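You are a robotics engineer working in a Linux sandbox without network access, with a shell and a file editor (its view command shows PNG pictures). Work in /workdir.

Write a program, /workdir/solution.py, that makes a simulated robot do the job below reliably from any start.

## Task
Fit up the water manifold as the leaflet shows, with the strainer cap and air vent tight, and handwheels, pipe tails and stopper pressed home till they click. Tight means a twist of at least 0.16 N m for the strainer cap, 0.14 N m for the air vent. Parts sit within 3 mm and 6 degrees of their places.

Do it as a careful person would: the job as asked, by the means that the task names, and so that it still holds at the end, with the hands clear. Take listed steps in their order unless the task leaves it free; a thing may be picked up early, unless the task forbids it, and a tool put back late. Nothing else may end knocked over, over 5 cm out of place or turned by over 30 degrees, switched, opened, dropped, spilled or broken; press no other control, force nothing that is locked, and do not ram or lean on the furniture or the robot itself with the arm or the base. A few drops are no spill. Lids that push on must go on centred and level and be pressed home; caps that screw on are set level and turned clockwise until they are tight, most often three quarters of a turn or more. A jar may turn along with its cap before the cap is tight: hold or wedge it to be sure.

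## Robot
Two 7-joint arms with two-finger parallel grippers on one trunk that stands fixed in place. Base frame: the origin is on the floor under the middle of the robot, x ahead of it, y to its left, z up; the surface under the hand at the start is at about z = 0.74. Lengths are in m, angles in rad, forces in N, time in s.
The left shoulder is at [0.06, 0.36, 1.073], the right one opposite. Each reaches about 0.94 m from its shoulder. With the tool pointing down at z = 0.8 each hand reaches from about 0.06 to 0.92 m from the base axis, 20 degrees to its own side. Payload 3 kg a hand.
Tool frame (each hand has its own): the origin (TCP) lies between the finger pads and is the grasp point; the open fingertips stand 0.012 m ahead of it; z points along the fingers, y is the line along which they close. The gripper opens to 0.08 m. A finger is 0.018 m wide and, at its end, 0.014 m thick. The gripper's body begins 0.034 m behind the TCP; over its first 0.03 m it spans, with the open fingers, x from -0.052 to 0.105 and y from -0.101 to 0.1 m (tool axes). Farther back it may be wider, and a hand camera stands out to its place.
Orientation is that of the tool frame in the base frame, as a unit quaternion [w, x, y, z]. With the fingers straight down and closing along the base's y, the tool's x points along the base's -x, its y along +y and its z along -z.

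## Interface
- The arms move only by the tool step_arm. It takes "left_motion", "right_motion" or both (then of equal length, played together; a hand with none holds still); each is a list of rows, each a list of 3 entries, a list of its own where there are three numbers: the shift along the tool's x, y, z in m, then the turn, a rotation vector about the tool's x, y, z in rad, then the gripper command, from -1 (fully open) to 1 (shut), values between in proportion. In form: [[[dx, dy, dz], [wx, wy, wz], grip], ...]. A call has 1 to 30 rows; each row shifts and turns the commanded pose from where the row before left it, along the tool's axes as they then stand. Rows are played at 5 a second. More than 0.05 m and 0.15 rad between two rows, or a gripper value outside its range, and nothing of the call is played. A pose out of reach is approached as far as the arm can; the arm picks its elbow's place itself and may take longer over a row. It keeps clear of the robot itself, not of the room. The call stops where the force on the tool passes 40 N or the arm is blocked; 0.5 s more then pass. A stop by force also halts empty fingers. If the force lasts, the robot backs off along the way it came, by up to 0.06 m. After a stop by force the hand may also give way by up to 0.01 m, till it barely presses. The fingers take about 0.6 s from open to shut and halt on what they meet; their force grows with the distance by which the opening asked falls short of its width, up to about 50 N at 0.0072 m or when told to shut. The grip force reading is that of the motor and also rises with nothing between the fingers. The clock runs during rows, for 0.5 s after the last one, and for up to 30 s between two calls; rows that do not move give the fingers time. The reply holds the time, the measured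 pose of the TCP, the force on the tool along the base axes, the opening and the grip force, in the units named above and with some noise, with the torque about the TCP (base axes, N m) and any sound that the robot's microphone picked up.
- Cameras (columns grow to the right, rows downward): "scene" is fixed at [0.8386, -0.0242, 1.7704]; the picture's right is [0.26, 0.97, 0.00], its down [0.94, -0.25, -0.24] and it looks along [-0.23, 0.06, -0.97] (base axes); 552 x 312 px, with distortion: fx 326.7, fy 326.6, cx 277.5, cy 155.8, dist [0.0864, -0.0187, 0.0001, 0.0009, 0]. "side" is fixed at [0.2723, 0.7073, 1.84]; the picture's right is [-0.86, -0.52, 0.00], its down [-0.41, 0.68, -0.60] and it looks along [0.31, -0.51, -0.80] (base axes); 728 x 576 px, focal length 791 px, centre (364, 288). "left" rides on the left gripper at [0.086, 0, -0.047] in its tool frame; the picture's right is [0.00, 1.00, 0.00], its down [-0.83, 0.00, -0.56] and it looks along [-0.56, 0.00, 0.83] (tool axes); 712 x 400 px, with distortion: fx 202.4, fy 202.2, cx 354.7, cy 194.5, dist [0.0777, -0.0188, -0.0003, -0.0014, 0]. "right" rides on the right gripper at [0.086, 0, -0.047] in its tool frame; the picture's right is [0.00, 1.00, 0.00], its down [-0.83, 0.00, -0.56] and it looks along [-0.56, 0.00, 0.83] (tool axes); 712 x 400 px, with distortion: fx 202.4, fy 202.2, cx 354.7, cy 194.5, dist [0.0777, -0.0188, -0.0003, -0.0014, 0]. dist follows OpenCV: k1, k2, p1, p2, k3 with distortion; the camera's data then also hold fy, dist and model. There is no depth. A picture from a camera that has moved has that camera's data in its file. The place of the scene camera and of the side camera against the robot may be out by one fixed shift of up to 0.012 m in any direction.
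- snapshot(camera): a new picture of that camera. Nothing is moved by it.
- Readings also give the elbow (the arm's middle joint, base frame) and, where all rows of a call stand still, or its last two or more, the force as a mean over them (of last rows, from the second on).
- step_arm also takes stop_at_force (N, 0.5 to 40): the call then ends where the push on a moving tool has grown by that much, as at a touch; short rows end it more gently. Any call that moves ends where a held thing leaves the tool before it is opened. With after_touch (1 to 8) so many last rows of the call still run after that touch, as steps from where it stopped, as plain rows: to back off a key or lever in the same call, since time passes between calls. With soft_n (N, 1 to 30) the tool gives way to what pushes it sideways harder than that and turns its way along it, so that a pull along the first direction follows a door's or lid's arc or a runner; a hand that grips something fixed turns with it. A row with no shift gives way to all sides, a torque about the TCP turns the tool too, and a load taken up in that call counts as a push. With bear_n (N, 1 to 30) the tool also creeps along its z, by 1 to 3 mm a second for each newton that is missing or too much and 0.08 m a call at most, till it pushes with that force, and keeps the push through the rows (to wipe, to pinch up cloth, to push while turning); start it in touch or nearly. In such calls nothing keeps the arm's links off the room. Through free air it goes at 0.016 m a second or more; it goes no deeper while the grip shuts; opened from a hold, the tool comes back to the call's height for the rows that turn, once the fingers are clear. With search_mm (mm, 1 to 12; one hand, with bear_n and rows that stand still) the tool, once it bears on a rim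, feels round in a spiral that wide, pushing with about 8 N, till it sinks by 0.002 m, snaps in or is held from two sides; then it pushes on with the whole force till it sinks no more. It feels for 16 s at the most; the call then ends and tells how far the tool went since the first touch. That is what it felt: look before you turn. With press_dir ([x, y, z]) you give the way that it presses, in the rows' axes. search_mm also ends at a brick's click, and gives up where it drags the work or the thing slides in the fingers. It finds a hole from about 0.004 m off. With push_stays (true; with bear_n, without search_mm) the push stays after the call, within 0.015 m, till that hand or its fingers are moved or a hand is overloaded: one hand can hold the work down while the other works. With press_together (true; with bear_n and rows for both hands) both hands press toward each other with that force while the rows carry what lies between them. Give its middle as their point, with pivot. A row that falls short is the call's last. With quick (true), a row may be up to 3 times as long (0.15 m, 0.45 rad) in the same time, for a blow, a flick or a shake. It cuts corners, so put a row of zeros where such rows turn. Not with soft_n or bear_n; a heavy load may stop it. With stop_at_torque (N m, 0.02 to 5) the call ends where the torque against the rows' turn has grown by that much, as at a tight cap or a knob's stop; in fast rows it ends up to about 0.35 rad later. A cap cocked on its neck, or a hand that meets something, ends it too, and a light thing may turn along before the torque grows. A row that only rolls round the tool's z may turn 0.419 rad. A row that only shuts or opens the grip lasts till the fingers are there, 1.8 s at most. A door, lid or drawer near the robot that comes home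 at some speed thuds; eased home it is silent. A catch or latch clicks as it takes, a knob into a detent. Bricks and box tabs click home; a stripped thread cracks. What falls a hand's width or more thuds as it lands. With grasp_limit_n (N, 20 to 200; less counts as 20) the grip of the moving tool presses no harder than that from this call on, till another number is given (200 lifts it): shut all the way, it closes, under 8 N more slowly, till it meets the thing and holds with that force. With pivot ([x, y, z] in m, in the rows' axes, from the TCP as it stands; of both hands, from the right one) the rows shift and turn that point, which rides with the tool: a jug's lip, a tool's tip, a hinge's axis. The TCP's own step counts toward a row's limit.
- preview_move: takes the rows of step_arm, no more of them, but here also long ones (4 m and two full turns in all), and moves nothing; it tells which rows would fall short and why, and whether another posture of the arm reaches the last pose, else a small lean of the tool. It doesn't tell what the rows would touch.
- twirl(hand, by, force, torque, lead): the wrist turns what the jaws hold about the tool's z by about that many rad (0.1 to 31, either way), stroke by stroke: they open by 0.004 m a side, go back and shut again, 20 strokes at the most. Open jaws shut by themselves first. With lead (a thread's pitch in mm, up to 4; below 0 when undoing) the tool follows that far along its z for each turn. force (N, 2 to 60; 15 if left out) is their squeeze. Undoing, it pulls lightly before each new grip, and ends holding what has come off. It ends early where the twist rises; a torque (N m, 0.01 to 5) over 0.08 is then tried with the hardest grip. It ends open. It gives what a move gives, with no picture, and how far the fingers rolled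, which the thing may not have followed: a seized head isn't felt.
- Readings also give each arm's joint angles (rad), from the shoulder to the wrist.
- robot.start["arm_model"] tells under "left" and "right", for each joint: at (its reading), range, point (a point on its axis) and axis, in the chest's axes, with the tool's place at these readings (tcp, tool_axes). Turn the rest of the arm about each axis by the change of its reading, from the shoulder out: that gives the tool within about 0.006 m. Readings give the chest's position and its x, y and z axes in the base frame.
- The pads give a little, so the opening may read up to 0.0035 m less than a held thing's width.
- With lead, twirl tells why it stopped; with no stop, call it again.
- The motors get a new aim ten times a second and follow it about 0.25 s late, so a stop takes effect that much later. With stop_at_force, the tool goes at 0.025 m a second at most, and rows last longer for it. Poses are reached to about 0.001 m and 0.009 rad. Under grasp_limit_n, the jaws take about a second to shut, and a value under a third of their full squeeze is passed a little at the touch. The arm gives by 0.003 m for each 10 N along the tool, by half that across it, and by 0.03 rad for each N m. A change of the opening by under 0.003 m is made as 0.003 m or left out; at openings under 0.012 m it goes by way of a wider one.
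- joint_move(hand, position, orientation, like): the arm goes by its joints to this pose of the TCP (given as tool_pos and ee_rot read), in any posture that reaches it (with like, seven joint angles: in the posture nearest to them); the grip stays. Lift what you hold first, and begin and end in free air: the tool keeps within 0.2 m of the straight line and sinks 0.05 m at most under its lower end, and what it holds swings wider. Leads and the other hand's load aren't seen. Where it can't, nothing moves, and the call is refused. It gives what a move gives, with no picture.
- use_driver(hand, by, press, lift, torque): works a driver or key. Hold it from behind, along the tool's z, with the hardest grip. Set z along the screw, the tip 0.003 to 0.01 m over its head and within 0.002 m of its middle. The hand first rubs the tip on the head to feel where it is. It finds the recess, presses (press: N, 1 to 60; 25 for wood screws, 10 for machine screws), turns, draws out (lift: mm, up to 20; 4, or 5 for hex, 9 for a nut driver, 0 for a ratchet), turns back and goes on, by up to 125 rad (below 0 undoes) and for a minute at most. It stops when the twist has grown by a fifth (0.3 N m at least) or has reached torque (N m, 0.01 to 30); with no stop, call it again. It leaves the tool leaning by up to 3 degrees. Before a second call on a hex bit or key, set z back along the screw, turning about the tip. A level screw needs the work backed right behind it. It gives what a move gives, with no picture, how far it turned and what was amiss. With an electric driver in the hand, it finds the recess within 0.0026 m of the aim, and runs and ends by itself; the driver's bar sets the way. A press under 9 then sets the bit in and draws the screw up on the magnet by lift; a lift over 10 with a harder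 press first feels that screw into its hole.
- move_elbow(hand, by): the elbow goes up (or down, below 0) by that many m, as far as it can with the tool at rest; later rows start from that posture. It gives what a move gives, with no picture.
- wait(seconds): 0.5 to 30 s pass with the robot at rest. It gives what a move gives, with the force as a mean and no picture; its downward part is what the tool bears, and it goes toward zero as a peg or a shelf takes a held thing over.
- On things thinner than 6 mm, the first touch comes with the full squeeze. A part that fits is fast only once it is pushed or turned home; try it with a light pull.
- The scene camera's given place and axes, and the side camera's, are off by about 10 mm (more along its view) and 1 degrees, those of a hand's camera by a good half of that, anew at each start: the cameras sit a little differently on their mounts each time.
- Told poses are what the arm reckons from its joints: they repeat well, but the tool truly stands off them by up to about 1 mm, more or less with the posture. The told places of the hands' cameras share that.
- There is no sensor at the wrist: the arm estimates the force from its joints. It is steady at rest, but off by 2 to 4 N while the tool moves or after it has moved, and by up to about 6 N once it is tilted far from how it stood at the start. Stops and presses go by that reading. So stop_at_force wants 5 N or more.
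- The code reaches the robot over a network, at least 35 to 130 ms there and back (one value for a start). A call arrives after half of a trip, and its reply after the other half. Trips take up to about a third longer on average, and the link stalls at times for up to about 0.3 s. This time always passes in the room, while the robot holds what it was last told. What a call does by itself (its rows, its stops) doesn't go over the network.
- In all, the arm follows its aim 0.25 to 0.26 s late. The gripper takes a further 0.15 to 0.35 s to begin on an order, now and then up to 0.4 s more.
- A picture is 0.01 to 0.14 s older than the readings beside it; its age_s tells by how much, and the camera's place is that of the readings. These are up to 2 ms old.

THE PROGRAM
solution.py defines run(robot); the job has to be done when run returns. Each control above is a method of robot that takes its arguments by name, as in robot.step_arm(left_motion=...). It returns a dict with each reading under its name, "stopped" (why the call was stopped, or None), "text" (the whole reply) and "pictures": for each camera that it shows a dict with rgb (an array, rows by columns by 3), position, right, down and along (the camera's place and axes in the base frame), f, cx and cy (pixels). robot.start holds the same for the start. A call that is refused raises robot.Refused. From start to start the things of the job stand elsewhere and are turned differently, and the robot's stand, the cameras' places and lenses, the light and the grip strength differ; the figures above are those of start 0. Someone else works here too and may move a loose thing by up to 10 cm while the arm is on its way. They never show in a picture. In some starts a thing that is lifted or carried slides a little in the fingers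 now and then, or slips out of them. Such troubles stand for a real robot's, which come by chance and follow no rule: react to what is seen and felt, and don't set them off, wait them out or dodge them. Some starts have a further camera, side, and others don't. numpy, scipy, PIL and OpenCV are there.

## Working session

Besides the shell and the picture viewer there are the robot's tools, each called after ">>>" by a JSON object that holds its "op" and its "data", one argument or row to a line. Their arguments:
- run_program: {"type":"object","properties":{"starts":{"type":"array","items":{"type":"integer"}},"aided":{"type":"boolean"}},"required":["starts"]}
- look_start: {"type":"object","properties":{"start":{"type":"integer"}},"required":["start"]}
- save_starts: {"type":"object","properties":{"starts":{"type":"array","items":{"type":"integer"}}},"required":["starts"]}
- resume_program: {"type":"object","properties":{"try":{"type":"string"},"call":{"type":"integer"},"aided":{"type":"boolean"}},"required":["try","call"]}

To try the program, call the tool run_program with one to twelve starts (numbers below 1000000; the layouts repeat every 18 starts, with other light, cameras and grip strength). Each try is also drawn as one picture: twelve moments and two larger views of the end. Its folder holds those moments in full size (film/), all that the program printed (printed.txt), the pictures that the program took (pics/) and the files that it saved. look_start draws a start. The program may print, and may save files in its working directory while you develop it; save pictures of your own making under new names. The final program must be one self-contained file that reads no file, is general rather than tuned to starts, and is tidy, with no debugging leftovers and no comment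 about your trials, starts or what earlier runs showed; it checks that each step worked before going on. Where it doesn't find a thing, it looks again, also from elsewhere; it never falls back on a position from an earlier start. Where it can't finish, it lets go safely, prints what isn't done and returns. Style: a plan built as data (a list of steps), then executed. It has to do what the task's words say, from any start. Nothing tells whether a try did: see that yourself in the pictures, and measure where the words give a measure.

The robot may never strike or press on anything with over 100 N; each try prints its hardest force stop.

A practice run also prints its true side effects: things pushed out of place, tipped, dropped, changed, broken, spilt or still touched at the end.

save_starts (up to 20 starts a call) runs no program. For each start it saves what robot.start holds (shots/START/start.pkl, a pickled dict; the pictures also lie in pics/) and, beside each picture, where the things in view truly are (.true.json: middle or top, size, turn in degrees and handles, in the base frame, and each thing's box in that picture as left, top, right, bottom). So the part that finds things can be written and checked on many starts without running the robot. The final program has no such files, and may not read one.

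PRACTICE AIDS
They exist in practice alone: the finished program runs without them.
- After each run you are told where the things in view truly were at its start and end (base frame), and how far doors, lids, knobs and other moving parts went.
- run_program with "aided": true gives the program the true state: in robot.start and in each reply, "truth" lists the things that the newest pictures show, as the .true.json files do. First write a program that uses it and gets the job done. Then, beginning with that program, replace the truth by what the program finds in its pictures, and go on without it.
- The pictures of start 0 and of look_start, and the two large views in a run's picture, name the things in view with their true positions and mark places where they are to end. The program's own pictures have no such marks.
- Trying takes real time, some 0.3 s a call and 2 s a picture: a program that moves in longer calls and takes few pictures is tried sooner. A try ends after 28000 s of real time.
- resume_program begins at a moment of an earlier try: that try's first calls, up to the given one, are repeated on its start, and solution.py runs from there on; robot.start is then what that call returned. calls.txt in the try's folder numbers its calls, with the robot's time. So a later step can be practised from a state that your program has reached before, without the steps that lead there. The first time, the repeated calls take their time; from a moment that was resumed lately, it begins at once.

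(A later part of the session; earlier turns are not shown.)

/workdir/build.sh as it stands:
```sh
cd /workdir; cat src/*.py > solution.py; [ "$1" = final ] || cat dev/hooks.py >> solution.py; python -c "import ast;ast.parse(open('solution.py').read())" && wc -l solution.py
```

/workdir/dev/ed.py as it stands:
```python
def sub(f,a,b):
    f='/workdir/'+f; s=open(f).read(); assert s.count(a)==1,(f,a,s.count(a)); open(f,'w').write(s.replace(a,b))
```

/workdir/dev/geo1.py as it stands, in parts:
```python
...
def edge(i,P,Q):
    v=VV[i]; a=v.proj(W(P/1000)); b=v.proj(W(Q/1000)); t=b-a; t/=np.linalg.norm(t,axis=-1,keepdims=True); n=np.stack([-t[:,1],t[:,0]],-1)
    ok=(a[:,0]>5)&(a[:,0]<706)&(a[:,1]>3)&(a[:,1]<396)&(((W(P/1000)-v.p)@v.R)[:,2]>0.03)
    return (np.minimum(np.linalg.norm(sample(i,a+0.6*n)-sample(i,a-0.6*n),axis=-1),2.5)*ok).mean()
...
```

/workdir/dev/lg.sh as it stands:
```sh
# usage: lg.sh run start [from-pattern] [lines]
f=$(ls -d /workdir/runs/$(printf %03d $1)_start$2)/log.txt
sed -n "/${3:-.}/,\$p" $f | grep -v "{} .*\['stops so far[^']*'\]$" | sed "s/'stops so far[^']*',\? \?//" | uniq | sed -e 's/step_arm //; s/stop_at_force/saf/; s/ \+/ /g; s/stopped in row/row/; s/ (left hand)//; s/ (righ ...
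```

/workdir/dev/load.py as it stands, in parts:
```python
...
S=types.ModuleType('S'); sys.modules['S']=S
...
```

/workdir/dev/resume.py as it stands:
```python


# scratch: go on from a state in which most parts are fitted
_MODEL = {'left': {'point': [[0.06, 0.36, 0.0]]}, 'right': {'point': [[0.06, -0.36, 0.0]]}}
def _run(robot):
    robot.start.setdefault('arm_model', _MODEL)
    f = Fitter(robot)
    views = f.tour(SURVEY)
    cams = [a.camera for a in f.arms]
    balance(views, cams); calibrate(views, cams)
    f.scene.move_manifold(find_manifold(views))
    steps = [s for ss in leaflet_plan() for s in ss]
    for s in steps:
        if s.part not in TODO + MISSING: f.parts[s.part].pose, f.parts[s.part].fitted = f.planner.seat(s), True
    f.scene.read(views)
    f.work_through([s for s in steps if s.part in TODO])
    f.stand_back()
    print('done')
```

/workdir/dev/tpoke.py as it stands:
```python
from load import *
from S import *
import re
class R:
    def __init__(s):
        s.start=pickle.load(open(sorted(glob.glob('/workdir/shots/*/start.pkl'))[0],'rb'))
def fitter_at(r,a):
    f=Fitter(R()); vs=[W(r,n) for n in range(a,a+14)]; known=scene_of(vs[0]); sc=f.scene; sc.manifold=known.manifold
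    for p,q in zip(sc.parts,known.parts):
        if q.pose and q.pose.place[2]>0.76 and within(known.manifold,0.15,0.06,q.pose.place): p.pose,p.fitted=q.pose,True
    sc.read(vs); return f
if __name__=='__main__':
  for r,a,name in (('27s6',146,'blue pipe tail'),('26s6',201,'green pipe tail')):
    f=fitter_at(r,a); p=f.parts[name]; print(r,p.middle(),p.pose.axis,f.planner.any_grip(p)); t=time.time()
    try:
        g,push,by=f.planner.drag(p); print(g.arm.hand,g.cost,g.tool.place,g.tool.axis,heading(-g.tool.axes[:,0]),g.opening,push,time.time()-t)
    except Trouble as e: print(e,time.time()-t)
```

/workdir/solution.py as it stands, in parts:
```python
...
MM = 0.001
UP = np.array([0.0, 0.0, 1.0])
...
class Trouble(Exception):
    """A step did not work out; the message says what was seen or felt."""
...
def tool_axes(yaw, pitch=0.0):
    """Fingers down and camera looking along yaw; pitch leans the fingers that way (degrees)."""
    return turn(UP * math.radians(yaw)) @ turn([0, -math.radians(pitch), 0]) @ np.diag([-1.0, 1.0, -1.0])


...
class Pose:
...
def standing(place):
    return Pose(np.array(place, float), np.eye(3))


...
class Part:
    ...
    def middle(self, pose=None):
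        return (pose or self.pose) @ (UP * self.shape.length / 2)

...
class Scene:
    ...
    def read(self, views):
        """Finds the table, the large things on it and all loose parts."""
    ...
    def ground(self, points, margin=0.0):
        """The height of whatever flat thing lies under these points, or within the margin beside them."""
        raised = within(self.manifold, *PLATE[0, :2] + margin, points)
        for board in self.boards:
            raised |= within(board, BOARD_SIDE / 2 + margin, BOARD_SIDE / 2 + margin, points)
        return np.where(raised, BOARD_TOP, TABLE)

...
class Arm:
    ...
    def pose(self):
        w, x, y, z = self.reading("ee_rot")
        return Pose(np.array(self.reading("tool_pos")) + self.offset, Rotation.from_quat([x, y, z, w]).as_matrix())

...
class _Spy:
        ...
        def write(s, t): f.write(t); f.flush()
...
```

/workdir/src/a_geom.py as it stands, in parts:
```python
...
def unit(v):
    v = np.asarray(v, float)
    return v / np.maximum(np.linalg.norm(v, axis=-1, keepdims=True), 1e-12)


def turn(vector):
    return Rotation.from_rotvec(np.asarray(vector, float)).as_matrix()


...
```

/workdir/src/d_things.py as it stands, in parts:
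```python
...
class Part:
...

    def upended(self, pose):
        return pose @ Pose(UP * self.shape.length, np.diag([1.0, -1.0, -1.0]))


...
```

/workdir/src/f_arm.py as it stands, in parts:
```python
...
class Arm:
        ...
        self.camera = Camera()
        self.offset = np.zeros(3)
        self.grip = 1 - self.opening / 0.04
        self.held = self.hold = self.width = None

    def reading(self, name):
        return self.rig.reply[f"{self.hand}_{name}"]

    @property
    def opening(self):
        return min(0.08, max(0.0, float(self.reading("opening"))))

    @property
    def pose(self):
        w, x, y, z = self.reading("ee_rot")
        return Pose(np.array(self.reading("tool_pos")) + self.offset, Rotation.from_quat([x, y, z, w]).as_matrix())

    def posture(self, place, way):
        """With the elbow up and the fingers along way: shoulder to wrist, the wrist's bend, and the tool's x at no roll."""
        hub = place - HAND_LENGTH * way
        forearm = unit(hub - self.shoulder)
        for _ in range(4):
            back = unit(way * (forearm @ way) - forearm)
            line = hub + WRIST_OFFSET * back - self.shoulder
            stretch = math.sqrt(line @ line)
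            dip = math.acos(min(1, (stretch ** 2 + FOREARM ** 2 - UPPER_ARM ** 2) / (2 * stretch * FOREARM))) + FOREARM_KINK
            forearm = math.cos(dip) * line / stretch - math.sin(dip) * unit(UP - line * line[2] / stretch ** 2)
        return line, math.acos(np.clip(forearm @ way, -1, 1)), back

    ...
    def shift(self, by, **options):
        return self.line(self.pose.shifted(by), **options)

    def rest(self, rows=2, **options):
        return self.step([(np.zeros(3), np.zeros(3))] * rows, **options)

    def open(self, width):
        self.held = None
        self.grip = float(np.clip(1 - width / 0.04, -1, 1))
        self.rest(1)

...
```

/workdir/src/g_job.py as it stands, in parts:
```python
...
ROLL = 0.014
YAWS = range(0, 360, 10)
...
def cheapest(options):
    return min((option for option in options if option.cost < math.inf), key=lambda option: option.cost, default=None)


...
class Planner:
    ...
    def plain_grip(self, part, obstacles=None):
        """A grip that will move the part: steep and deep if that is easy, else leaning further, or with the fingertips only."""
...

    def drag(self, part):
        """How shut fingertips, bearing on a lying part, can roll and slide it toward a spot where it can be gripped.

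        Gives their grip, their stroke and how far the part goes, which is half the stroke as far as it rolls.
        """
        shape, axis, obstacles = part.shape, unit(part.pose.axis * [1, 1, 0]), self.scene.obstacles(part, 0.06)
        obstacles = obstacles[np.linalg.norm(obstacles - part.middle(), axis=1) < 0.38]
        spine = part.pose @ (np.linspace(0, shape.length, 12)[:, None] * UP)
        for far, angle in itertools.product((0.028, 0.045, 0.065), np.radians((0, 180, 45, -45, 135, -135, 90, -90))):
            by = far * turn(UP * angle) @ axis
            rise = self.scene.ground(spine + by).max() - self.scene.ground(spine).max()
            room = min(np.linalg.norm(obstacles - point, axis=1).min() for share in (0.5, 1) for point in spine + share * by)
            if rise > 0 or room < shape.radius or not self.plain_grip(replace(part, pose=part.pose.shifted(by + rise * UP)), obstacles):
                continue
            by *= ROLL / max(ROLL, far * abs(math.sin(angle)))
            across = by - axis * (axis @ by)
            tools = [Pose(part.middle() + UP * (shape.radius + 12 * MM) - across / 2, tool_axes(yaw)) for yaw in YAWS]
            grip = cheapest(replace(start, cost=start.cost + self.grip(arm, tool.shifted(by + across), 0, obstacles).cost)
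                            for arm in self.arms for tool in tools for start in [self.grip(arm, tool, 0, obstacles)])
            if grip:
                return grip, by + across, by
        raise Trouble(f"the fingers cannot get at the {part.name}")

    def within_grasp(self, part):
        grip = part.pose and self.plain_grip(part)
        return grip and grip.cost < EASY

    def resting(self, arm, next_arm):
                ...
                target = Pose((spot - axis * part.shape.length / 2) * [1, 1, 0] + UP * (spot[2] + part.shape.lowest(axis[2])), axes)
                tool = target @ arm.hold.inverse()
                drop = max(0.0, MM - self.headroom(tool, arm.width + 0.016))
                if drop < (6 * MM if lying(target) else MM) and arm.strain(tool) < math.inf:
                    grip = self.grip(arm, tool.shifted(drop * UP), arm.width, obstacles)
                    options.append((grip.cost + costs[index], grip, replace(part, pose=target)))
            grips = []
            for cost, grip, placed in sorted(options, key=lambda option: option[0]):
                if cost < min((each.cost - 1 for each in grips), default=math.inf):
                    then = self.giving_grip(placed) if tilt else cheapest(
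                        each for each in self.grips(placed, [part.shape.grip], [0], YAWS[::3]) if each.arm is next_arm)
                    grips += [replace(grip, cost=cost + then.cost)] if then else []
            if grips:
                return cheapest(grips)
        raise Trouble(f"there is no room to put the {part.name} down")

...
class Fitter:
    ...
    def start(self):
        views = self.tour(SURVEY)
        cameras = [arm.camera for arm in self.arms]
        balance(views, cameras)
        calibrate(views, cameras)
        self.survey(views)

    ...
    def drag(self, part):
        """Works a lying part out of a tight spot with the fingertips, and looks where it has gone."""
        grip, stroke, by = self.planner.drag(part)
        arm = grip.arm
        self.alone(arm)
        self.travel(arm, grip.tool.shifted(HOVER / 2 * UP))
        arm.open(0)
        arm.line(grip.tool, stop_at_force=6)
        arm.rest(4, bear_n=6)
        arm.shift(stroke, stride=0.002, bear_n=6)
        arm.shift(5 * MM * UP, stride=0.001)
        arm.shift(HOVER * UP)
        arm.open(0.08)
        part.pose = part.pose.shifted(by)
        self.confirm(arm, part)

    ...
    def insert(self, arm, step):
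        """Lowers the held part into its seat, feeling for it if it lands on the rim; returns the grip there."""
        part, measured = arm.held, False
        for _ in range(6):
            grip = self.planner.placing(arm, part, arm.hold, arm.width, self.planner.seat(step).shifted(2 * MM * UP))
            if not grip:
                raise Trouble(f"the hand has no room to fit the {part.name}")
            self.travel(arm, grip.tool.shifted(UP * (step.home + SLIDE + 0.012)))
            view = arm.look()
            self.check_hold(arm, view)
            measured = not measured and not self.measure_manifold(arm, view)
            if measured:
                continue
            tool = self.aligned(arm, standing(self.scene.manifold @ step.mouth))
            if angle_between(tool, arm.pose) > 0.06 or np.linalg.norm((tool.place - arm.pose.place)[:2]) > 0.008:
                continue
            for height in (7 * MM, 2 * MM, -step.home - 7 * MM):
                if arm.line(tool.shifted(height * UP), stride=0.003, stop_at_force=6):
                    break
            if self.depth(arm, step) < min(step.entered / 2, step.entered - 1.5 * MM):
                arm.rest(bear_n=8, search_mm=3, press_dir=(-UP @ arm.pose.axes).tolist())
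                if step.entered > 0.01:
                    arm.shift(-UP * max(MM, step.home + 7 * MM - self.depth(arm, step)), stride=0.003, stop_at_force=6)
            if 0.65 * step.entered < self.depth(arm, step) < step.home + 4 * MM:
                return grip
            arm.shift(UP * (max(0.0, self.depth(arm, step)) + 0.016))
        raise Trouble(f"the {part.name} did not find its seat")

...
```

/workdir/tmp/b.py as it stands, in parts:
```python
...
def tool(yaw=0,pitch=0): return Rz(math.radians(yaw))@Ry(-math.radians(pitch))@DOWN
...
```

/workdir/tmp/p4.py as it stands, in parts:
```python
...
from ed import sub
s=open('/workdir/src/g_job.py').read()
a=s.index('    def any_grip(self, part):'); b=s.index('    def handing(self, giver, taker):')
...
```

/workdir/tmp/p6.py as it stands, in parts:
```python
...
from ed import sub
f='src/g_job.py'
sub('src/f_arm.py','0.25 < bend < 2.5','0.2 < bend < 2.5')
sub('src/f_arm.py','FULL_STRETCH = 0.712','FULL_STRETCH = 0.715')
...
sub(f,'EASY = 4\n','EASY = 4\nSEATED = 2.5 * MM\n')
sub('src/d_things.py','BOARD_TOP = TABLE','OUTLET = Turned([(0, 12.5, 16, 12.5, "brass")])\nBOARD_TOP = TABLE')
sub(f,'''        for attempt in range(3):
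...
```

```bash
cd /workdir && W=190 bash dev/lg.sh 30 6 "=====" 48
```

```text
[36|1775] fit ==================== blue pipe tail
[39|1812] . right {'saf': 6} [ 660. -532.9 770.2] F [-1.4, 2.2, 1.6] o 0.0 []
[40|1813] . right {'bear_n': 6} [ 660. -532.7 767.3] F [-3.1, 1.3, 6.3] o 0.0 []
[41|1817] . right {'bear_n': 6} [ 664.6 -559.8 767.3] F [-1.3, 2.2, 6.8] o 0.0 []
[47|1826] confirm -> w15 True [ 613.22 -557.5 748.56] z[ 0.99 0.14 -0.01] T [-0.28 -0.5 -0.13] tilt 90
[50|1836] . right {'saf': 6} [ 661.5 -543.1 768.1] F [-2.3, 2.7, 2.3] o 0.0 []
[51|1838] . right {'bear_n': 6} [ 661.7 -543.1 767.1] F [-3.9, 3.3, 6.3] o 0.0 []
[52|1842] . right {'bear_n': 6} [ 679. -569.3 767.5] F [-3.2, 3.0, 4.7] o 0.0 []
[62|1862] confirm -> w19 True [ 627.54 -567.54 746.94] z[0.99 0.16 0.01] T [-0.09 -0.64 -0.58] tilt 90
[65|1873] . right {'saf': 6} [ 676.3 -551.2 767.3] F [-4.0, 1.0, 3.3] o 0.0 []
[66|1875] . right {'bear_n': 6} [ 676.3 -551.7 767.2] F [-4.6, 0.6, 6.2] o 0.0 []
[67|1879] . right {'bear_n': 6} [ 694.5 -578.1 767.5] F [-7.9, 3.3, 8.3] o 0.0 []
[73|1889] confirm -> w21 True [ 644.05 -574.74 748.28] z[ 0.99 0.15 -0.01] T [ 0.5 -0.41 -0.17] tilt 90
[78|1902] confirm -> w23 True [ 643.88 -574.51 746.88] z[ 0.99 0.15 -0. ] T [ 0.31 0.05 -1.14] tilt 90
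[78|1902] take right blue pipe tail [ 740.3 -559.8 755.5] yaw 9 tilt 10.0 cost 4.0 w 15/21
[81|1913] . right {'saf': 9} [ 740.1 -559. 756.2] F [-2.8, 0.4, 2.2] o 0.0206 []
[83|1916] put_down right for right
[85|1921] check_hold -> w24 ok hold [94.17 0. 26.34] z[-0.98 -0. -0.18] T [ 0.49 -0.09 -0.31] tilt 90
[86|1924] . right {'saf': 5} [ 776.5 -438.4 764.9] F [-1.2, 1.1, 2.2] o 0.0133 ['row 13 FORCE']
[88|1926] put_down -> [ 777.1 -440.5 824.6] yaw 20 tilt 9.7
[93|1934] confirm -> w26 False [ 686.11 -472.65 772.84] z[ 0.92 0.34 -0.18] T [-0.79 -0.52 -0.14] tilt 80
[98|1942] confirm -> w28 True [ 685.91 -472.54 772.87] z[ 0.92 0.34 -0.18] T [-1. -0.39 -0.17] tilt 80
[98|1942] take right blue pipe tail [ 711.7 -462.9 767.8] yaw 20 tilt 0.4 cost 0.5 w 15/31
[101|1951] . right {'saf': 9} [ 712. -462.3 768.3] F [-2.7, 1.7, 3.0] o 0.031 []
[103|1954] hand_over right
[103|1954] handing -> [530. 19.5 900.2] yaw 90 tilt 55.2 take [ 0. 0. 80.] yaw 0 tilt 0.0
[108|1970] . left {'saf': 10} [528.5 56.4 934.8] F [-0.2, -2.2, -0.5] o 0.0316 []
[113|1980] put_down left for right
[115|1986] check_hold -> w29 ok hold [ 0.15 0.33 79.55] z[-0.01 -0. -1. ] T [ 1.5 0.16 -0.94] tilt 180
[116|1990] . left {'saf': 5} [491. -0.7 818.6] F [1.3, -1.8, -1.5] o 0.0148 ['row 13 FORCE']
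[118|1992] put_down -> [492.2 -1. 879.3] yaw -80 tilt 0.1
[121|1998] confirm -> w30 True [492.26 -0.81 739.95] z[ 0. -0.01 1. ] T [ 1.33 -0.2 -0.05] tilt 180
[121|1998] take left blue pipe tail [492.4 -1.4 819.9] yaw -80 tilt 0.5 cost 1.0 w 15/31
[124|2007] . left {'saf': 9} [491.4 -0.8 819.6] F [1.4, -0.2, -0.3] o 0.0313 []
[128|2012] check_hold -> w31 ok hold [ 0.23 0.03 80.79] z[-0.01 -0. -1. ] T [ 0.77 -0.58 -0.92] tilt 180
[128|2012] mm -> w31 0.76 [624.14 -65.29] yaw -90.32
[129|2015] . left {'saf': 6} [588.1 3.9 892.6] F [0.9, -2.1, -0.1] o 0.0148 []
[130|2016] . left {'saf': 6} [588.2 2.9 886.9] F [0.1, -2.5, -0.3] o 0.0148 []
[131|2019] . left {'saf': 6} [588.9 3.7 863.7] F [1.2, -2.7, 0.5] o 0.0148 ['row 10 FORCE']
[131|2019] depth -> 21.1 lateral [0.17 0.07] [589.8 3.3 864.2] yaw -80 tilt 0.4
[132|2021] . left {'saf': 25} [589. 3.2 863.6] F [0.9, -3.5, -0.7] o 0.0148 ['row 8 FORCE']
[132|2021] depth -> 21.2 lateral [ 0.4 -0.53] [589.9 2.8 864.1] yaw -80 tilt 0.5
[133|2024] . left {'saf': 38} [589.7 1.5 863.4] F [-1.7, -2.2, 1.3] o 0.0148 ['row 12 FORCE']
[133|2024] depth -> 21.4 lateral [ 1.1 -2.23] [590.6 1.1 863.9] yaw -80 tilt 0.5
[134|2026] . left {'saf': 40} [590.4 -0.3 862.9] F [-2.1, -1.6, 2.5] o 0.0148 ['row 5: the force on the tool passed its limit at 43 N (the readings are from after the stop); the commanded po
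[135|2030] . left {'saf': 8} [590.7 0.1 870.4] F [-0.8, -3.0, -2.5] o 0.0148 []
Setback: the blue pipe tail did not click; trying again.
[136|2031] put_down left for left
```

View /workdir/runs/030_start6/film.png

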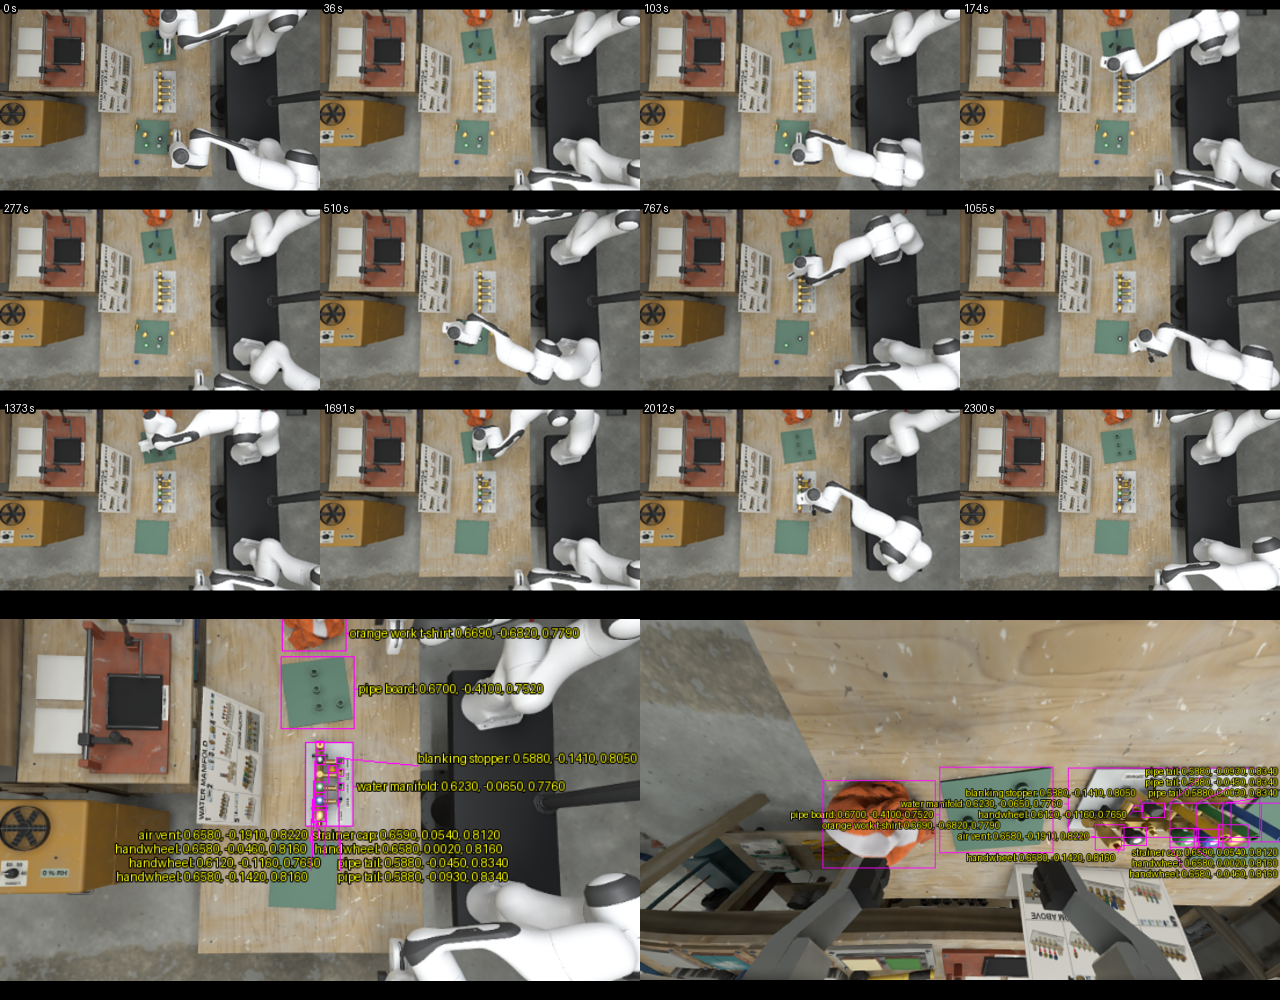

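```bash
cd /workdir/dev && cat > x.py <<'E'
from ed import sub
sub('src/d_things.py','''    def upended(self, pose):''','''    def spine(self):
        return self.pose @ (np.linspace(0, self.shape.length, 12)[:, None] * UP)

    def room(self, obstacles):
        """About how far its skin is from the nearest of these points."""
        return np.linalg.norm(obstacles - self.spine()[:, None], axis=2).min(initial=1.0) - self.shape.radius

    def shifted(self, by):
        return replace(self, pose=self.pose.shifted(by))

    def upended(self, pose):''')
sub('src/g_job.py','''        spine = part.pose @ (np.linspace(0, shape.length, 12)[:, None] * UP)
''','')
sub('src/g_job.py','''            rise = self.scene.ground(spine + by).max() - self.scene.ground(spine).max()
            room = min(np.linalg.norm(obstacles - point, axis=1).min() for share in (0.5, 1) for point in spine + share * by)
            if rise > 0 or room < shape.radius or not self.plain_grip(replace(part, pose=part.pose.shifted(by + rise * UP)), obstacles):
''','''            rise = self.scene.ground(part.spine() + by).max() - self.scene.ground(part.spine()).max()
            room = min(part.shifted(share * by).room(obstacles) for share in (0.5, 1))
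            if rise > 0 or room < 0 or not self.plain_grip(part.shifted(by + rise * UP), obstacles):
''')
sub('src/g_job.py','''                if cost < min((each.cost - 1 for each in grips), default=math.inf):''','''                if cost < min((each.cost - 1 for each in grips), default=math.inf) and placed.room(obstacles) > 4 * MM:''')
E
python x.py; python tpoke.py; cd ..; bash build.sh; cat dev/resume.py >> solution.py; echo "TODO=['green pipe tail']; MISSING=['yellow handwheel']" >> solution.py
```

```text
27s6 [ 0.661 -0.54   0.749] [ 0.992  0.123 -0.028] None
right 1.3754724295462428 [ 0.66  -0.534  0.769] [ 0.  0. -1.] -40.00000000000002 0.016 [ 0.017 -0.026  0.   ] 3.3099472522735596
26s6 [ 0.554 -0.147  0.756] [-0.691  0.722 -0.005] None
left 1.2236347491966675 [ 0.554 -0.147  0.776] [ 0.  0. -1.] -0.0 0.016 [-0.019  0.02   0.   ] 2.3024392127990723
2014 solution.py
```

>>> {"op": "resume_program", "data": {
  "try": "026_start6",
  "call": 844,
  "aided": true
}}

```text
start 6: the program ran to its end; ended at 3245 s after 420 calls; force stops 2, the hardest at 41 N; side effects: none; picture: runs/031_start6/film.png
truly, at the start (base frame, m): water manifold middle [0.623, -0.066, 0.776], turned -90.0 degrees; strainer middle [0.664, 0.319, 0.776], turned -31.0 degrees; strainer cap middle [0.763, 0.245, 0.763], turned -144.0 degrees; air vent middle [0.824, 0.19, 0.762], turned 98.0 degrees; handwheel middle [0.822, 0.439, 0.753], turned -42.0 degrees; pipe tail middle [0.681, -0.479, 0.798], turned -82.0 degrees; handwheel middle [0.753, 0.319, 0.761], turned -125.0 degrees; pipe tail middle [0.582, -0.363, 0.798], turned -82.0 degrees; handwheel middle [0.567, 0.235, 0.753], turned 2.0 degrees; pipe tail middle [0.662, -0.351, 0.798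], turned -82.0 degrees; handwheel middle [0.656, 0.274, 0.761], turned -103.0 degrees; blanking stopper middle [0.722, -0.411, 0.759], turned -169.0 degrees; valve parts board middle [0.714, 0.265, 0.744], turned -93.0 degrees; pipe board middle [0.67, -0.41, 0.752], turned -82.0 degrees
truly, at the end (base frame, m): water manifold middle [0.623, -0.066, 0.776], turned -90.0 degrees; strainer middle [0.665, 0.373, 0.758], turned 36.0 degrees; strainer cap middle [0.658, 0.054, 0.812], turned -142.0 degrees; air vent middle [0.657, -0.191, 0.822], turned 95.0 degrees; handwheel middle [0.658, 0.002, 0.816], turned -165.0 degrees; pipe tail middle [0.588, 0.002, 0.834], turned -156.0 degrees; handwheel middle [0.658, -0.046, 0.816], turned -177.0 degrees; pipe tail middle [0.554, -0.147, 0.756], turned -136.0 degrees; handwheel middle [0.616, -0.073, 0.776], turned 23.0 degrees; pipe tail middle [0.587, -0.094, 0.834], turned -81.0 degrees; handwheel middle [0.657, -0.142, 0.816], turned -75.0 degrees; blanking stopper middle [0.587, -0.142, 0.805], turned 124.0 degrees; valve parts board middle [0.714, 0.265, 0.744], turned -93.0 degrees; leaflet middle [0.967, -0.121, 0.873], turned -91.0 degrees
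    ~~~~~~~~~^^^^^^
  File "solution.py", line 1655, in drag
    grip, stroke, by = self.planner.drag(part)
                       ~~~~~~~~~~~~~~~~~^^^^^^
  File "solution.py", line 1421, in drag
    raise Trouble(f"the fingers cannot get at the {part.name}")
<run_path>.Trouble: the fingers cannot get at the green pipe tail
```

```bash
cd /workdir/dev && cat > x.py <<'E'
from ed import sub
sub('src/g_job.py','''            tools = [Pose(part.middle() + UP * (shape.radius + 12 * MM) - across / 2, tool_axes(yaw)) for yaw in YAWS]
            grip = cheapest(replace(start, cost=start.cost + self.grip(arm, tool.shifted(by + across), 0, obstacles).cost)
                            for arm in self.arms for tool in tools for start in [self.grip(arm, tool, 0, obstacles)])
            if grip:
                return grip, by + across, by
''','''            for point in part.spine()[[6, 3, 8, 1, 10]]:
                tools = [Pose(point + UP * (shape.radius + 12 * MM) - across / 2, tool_axes(yaw)) for yaw in YAWS]
                grips = [self.grip(arm, tool, 0, obstacles) for arm in self.arms for tool in tools]
                grip = cheapest(replace(each, cost=each.cost + self.grip(each.arm, each.tool.shifted(by + across), 0, obstacles).cost) for each in grips)
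                if grip:
                    return grip, by + across, by
''')
E
python x.py; sed -i "s/('26s6',201,'green pipe tail')/('31s6',20,'green pipe tail')/" tpoke.py; grep -n "survey\|====" ../runs/031_start6/log.txt | head -4 | cut -c1-200; sed -i "s/'31s6',20/'31s6',14/" tpoke.py; python tpoke.py; cd ..; bash build.sh; cat dev/resume.py >> solution.py; echo "TODO=['green pipe tail']; MISSING=['yellow handwheel']" >> solution.py
```

```text
1:[36|2199] fit ==================== green pipe tail
3:[36|2199] survey 
4:[100|2375] survey -> manifold [622.83 -66.24 740.  ] z[0. 0. 1.] yellow handwheel None; green pipe tail [554.0, -147.0, 756.0]
5:[100|2375] fit ==================== green pipe tail
27s6 [ 0.661 -0.54   0.749] [ 0.992  0.123 -0.028] None
right 1.3389729171450946 [ 0.665 -0.533  0.769] [ 0.  0. -1.] 50.00000000000001 0.016 [ 0.017 -0.026  0.   ] 3.1424288749694824
31s6 [ 0.554 -0.147  0.757] [-0.69   0.723 -0.009] None
the fingers cannot get at the green pipe tail 77.83867478370667
2015 solution.py
```

```bash
cd /workdir/dev && cat > x.py <<'E'
from tpoke import *
f=fitter_at('31s6',14); part=f.parts['green pipe tail']; self=f.planner
shape, axis, obstacles = part.shape, unit(part.pose.axis * [1, 1, 0]), self.scene.obstacles(part, 0.06)
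obstacles = obstacles[np.linalg.norm(obstacles - part.middle(), axis=1) < 0.38]
print([p.name for p in f.scene.parts if p.fitted], part.room(obstacles))
for point in part.spine()[[6, 3, 8, 1, 10]]:
    for pitch in (0,20,35):
        g=cheapest(self.grip(arm,Pose(point + UP * (shape.radius + 12 * MM), tool_axes(yaw,pitch)),0,obstacles) for arm in self.arms for yaw in YAWS); print(point,pitch,g and round(g.cost,1),end='; ')
    print()
for far, angle in itertools.product((0.028, 0.045, 0.065), np.radians((0, 45, -45, 90, -90))):
    by = far * turn(UP * angle) @ axis
    rise = self.scene.ground(part.spine() + by).max() - self.scene.ground(part.spine()).max()
    room = min(part.shifted(share * by).room(obstacles) for share in (0.5, 1))
    print(far,round(np.degrees(angle)),by,rise,round(room,3),room>0 and bool(self.plain_grip(part.shifted(by + rise * UP), obstacles)))
E
python x.py
```

```text
['strainer', 'strainer cap', 'air vent', 'stopper', 'blue handwheel', 'green handwheel', 'black handwheel', 'blue pipe tail', 'yellow pipe tail'] 0.008306220498799477
[ 0.551 -0.144  0.757] 0 None; [ 0.551 -0.144  0.757] 20 1.2; [ 0.551 -0.144  0.757] 35 None; 
[ 0.569 -0.163  0.757] 0 None; [ 0.569 -0.163  0.757] 20 None; [ 0.569 -0.163  0.757] 35 None; 
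[ 0.538 -0.13   0.756] 0 None; [ 0.538 -0.13   0.756] 20 1.1; [ 0.538 -0.13   0.756] 35 None; 
[ 0.582 -0.176  0.757] 0 None; [ 0.582 -0.176  0.757] 20 2.6; [ 0.582 -0.176  0.757] 35 None; 
[ 0.526 -0.117  0.756] 0 None; [ 0.526 -0.117  0.756] 20 1.3; [ 0.526 -0.117  0.756] 35 None; 
0.028 0 [-0.019  0.02   0.   ] 0.0 0.008 True
0.028 45 [-0.028  0.001  0.   ] 0.0 0.018 True
0.028 -45 [0.001 0.028 0.   ] 0.0 -0.003 False
0.028 90 [-0.02  -0.019  0.   ] 0.0 0.022 True
0.028 -90 [0.02  0.019 0.   ] 0.0 -0.003 False
0.045 0 [-0.031  0.033  0.   ] 0.0 0.008 True
0.045 45 [-0.045  0.001  0.   ] 0.0 0.024 True
0.045 -45 [0.001 0.045 0.   ] 0.0 -0.004 False
0.045 90 [-0.033 -0.031  0.   ] 0.0 0.03 True
0.045 -90 [0.033 0.031 0.   ] 0.0 -0.003 False
0.065 0 [-0.045  0.047  0.   ] 0.0 0.008 True
0.065 45 [-0.065  0.002  0.   ] -0.008000000000000007 0.031 True
0.065 -45 [0.002 0.065 0.   ] 0.0 -0.003 False
0.065 90 [-0.047 -0.045  0.   ] -0.008000000000000007 0.04 True
0.065 -90 [0.047 0.045 0.   ] 0.0 -0.003 False
```

```bash
cd /workdir/dev && cat > x.py <<'E'
from ed import sub
s=open('/workdir/src/g_job.py').read()
a=s.index('    def drag(self, part):\n        """How shut'); b=s.index('    def within_grasp')
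s=s[:a]+'''    def bearing(self, contact, stroke, obstacles):
        """The best way to set shut fingertips on this point and make the stroke: flat if there is room, else on their edge."""
        options = []
        for arm, yaw, pitch in itertools.product(self.arms, YAWS, (0, 10, 20)):
            tool = Pose(contact, tool_axes(yaw, pitch)) @ standing(np.array([-9 * np.sign(pitch), 0, -12]) * MM)
            start, end = (self.grip(arm, each, 0, obstacles) for each in (tool, tool.shifted(stroke)))
            options.append(replace(start, cost=start.cost + end.cost + pitch / 5))
        return cheapest(options)

    def drag(self, part):
        """How the fingertips can roll and slide a lying part toward a spot where it can be gripped.

        Gives their pose, their stroke and how far the part goes: as far as it rolls, that is half the stroke.
        """
        axis, obstacles = unit(part.pose.axis * [1, 1, 0]), self.scene.obstacles(part, 0.06)
        obstacles = obstacles[np.linalg.norm(obstacles - part.middle(), axis=1) < 0.38]
        for far, angle in itertools.product((0.028, 0.045, 0.065), np.radians((0, 180, 45, -45, 135, -135, 90, -90))):
            by = far * turn(UP * angle) @ axis
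            rise = self.scene.ground(part.spine() + by).max() - self.scene.ground(part.spine()).max()
            room = min(part.shifted(share * by).room(obstacles) for share in (0.5, 1))
            if rise > 0 or room < 0 or not self.plain_grip(part.shifted(by + rise * UP), obstacles):
                continue
            by *= ROLL / max(ROLL, far * abs(math.sin(angle)))
            across = by - axis * (axis @ by)
            for point in part.spine()[[6, 3, 8, 1, 10]]:
                if grip := self.bearing(point + UP * part.shape.radius - across / 2, by + across, obstacles):
                    return grip, by + across, by
        raise Trouble(f"the fingers cannot get at the {part.name}")

'''+s[b:]
open('/workdir/src/g_job.py','w').write(s)
sub('src/g_job.py','''        arm.rest(4, bear_n=6)
        arm.shift(stroke, stride=0.002, bear_n=6)
''','''        arm.rest(4, bear_n=6, press_dir=arm.downward)
        arm.shift(stroke, stride=0.002, bear_n=6, press_dir=arm.downward)
''')
sub('src/g_job.py','press_dir=(-UP @ arm.pose.axes).tolist()','press_dir=arm.downward')
sub('src/f_arm.py','''    def posture(self, place, way):''','''    @property
    def downward(self):
        """Straight down, in the tool's axes."""
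        return (-UP @ self.pose.axes).tolist()

    def posture(self, place, way):''')
E
python x.py; python -c "
from load import *
print(S.tool_axes(0,20))"; python tpoke.py; cd ..; bash build.sh; cat dev/resume.py >> solution.py; echo "TODO=['green pipe tail']; MISSING=['yellow handwheel']" >> solution.py
```

```text
[[-0.94   0.     0.342]
 [ 0.     1.     0.   ]
 [-0.342  0.    -0.94 ]]
27s6 [ 0.661 -0.54   0.749] [ 0.992  0.123 -0.028] None
right 1.3389729171450946 [ 0.665 -0.533  0.769] [ 0.  0. -1.] 50.00000000000001 0.016 [ 0.017 -0.026  0.   ] 3.867171287536621
31s6 [ 0.554 -0.147  0.757] [-0.69   0.723 -0.009] None
left 6.4554070110230946 [ 0.555 -0.142  0.778] [ 0.321  0.117 -0.94 ] 20.0 0.016 [-0.019  0.02   0.   ] 5.237002372741699
2026 solution.py
```

>>> {"op": "resume_program", "data": {
  "try": "026_start6",
  "call": 844,
  "aided": true
}}

```text
start 6: the program ran to its end; ended at 2584 s after 181 calls; force stops 0; side effects: none; picture: runs/032_start6/film.png
truly, at the start (base frame, m): water manifold middle [0.623, -0.066, 0.776], turned -90.0 degrees; strainer middle [0.664, 0.319, 0.776], turned -31.0 degrees; strainer cap middle [0.763, 0.245, 0.763], turned -144.0 degrees; air vent middle [0.824, 0.19, 0.762], turned 98.0 degrees; handwheel middle [0.822, 0.439, 0.753], turned -42.0 degrees; pipe tail middle [0.681, -0.479, 0.798], turned -82.0 degrees; handwheel middle [0.753, 0.319, 0.761], turned -125.0 degrees; pipe tail middle [0.582, -0.363, 0.798], turned -82.0 degrees; handwheel middle [0.567, 0.235, 0.753], turned 2.0 degrees; pipe tail middle [0.662, -0.351, 0.798], turned -82.0 degrees; handwheel middle [0.656, 0.274, 0.761], turned -103.0 degrees; blanking stopper middle [0.722, -0.411, 0.759], turned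 -169.0 degrees; valve parts board middle [0.714, 0.265, 0.744], turned -93.0 degrees; pipe board middle [0.67, -0.41, 0.752], turned -82.0 degrees
truly, at the end (base frame, m): water manifold middle [0.623, -0.066, 0.776], turned -90.0 degrees; strainer middle [0.665, 0.373, 0.758], turned 36.0 degrees; strainer cap middle [0.658, 0.054, 0.812], turned -142.0 degrees; air vent middle [0.657, -0.191, 0.822], turned 95.0 degrees; handwheel middle [0.658, 0.002, 0.816], turned -165.0 degrees; pipe tail middle [0.588, 0.002, 0.834], turned -156.0 degrees; handwheel middle [0.658, -0.046, 0.816], turned -177.0 degrees; pipe tail middle [0.588, -0.046, 0.834], turned 74.0 degrees; handwheel middle [0.616, -0.073, 0.776], turned 23.0 degrees; pipe tail middle [0.587, -0.094, 0.834], turned -81.0 degrees; handwheel middle [0.657, -0.142, 0.816], turned -75.0 degrees; blanking stopper middle [0.587, -0.142, 0.805], turned 124.0 degrees; orange work t-shirt middle [0.662, -0.669, 0.784], its own corners (two of the hem, then the upper outer ends) [[0.67, -0.762, 0.743], [0.644, -0.658, 0.742], [0.791, -0.749, 0.752], [0.603, -0.737, 0.741]], the middle of its top edge [0.694, -0.558, 0.745], 12% lying open; pipe board middle [0.67, -0.41, 0.752], turned -82.0 degrees
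Setback: the green pipe tail is no longer where it was; trying again.
done
```

```bash
cd /workdir && W=170 bash dev/lg.sh 32 6 "=====" 22
```

```text
[36|2200] fit ==================== green pipe tail
[41|2245] . left {'saf': 6} [ 551.7 -140.8 777.9] F [0.1, -2.3, 0.8] o 0.0 []
[42|2247] . left {'bear_n': 6} [ 551.7 -140.8 777.8] F [-1.2, -0.3, 6.1] o 0.0 []
[43|2251] . left {'bear_n': 6} [ 532.4 -123.2 777.2] F [1.0, -7.8, 6.5] o 0.0 []
[49|2261] confirm -> w15 False [ 579.51 -185.27 755.38] z[-0.68 0.73 0.01] T [ 0.46 0.34 -0.02] tilt 90
[52|2286] . left {'saf': 6} [ 545.6 -143.1 778.1] F [0.2, -2.2, -2.6] o 0.0 ['row 3 FORCE']
[53|2288] . left {'bear_n': 6} [ 545.6 -143.2 778. ] F [-2.7, 1.9, 7.1] o 0.0 []
[54|2292] . left {'bear_n': 6} [ 526.6 -125.2 775.6] F [-2.2, -3.4, 6.0] o 0.0 []
[64|2312] confirm -> w19 None None 
Setback: the green pipe tail is no longer where it was; trying again.
[66|2315] survey 
[128|2456] survey -> manifold [622.86 -66.11 740. ] yellow handwheel None; green pipe tail [363.0, -293.0, 748.0]
[128|2456] fit ==================== green pipe tail
[136|2483] confirm -> w45 True [ 395.46 -330.15 746.26] z[-0.65 0.76 0.01] T [ 0.81 -0.28 -1.45] tilt 90
[136|2483] take left green pipe tail [ 377.2 -309. 754.1] yaw 131 tilt 0.3 cost 1.8 w 15/31
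[139|2493] . left {'saf': 9} [ 377.1 -309.2 753.8] F [-0.1, -0.6, -1.2] o 0.0304 []
[141|2495] hand_over left
[141|2495] handing -> [530. -14.2 944.8] yaw -90 tilt 44.9 take [ 0. 0. 80.] yaw -90 tilt 0.0
[147|2511] . right {'saf': 10} [528.6 -56. 977.4] F [-0.8, 3.9, 2.9] o 0.031 []
[152|2520] put_down right for left
[154|2526] check_hold -> w46 ok hold [-1.94 0.62 80.67] z[ 0.02 0. -1. ] T [ 0.5 -0.2 -0.57] tilt 0
[155|2530] . right {'saf': 5} [492.4 1.3 820. ] F [-2.2, 1.9, 6.2] o 0.0148 ['row 13 FORCE']
```

```bash
cd /workdir && bash build.sh && cp -r src tmp/src_033 && cd dev && timeout 550 python dry.py 18 25 2>&1 | tail -5 | cut -c1-300
```

```text
2026 solution.py
The manifold is fitted up.
0 |s:L20(5)|sc:LpR|av:L2hpL|bh:L20|gh:L10|yh:L10|bh:L|bpt:R10|gpt:R19|s:R9hpL10|ypt:R20 rows 1376 looks 30 72s moved 0 
The manifold is fitted up.
7 |s:L|sc:L|av:L8hpR|bh:R|gh:L|yh:L10|bh:L20|bpt:R|gpt:R|ypt:R1|s:RpR8hpR rows 1347 looks 33 84s moved 20 {(('air vent', 'draw_near'), 'hand'): -2.4}
```

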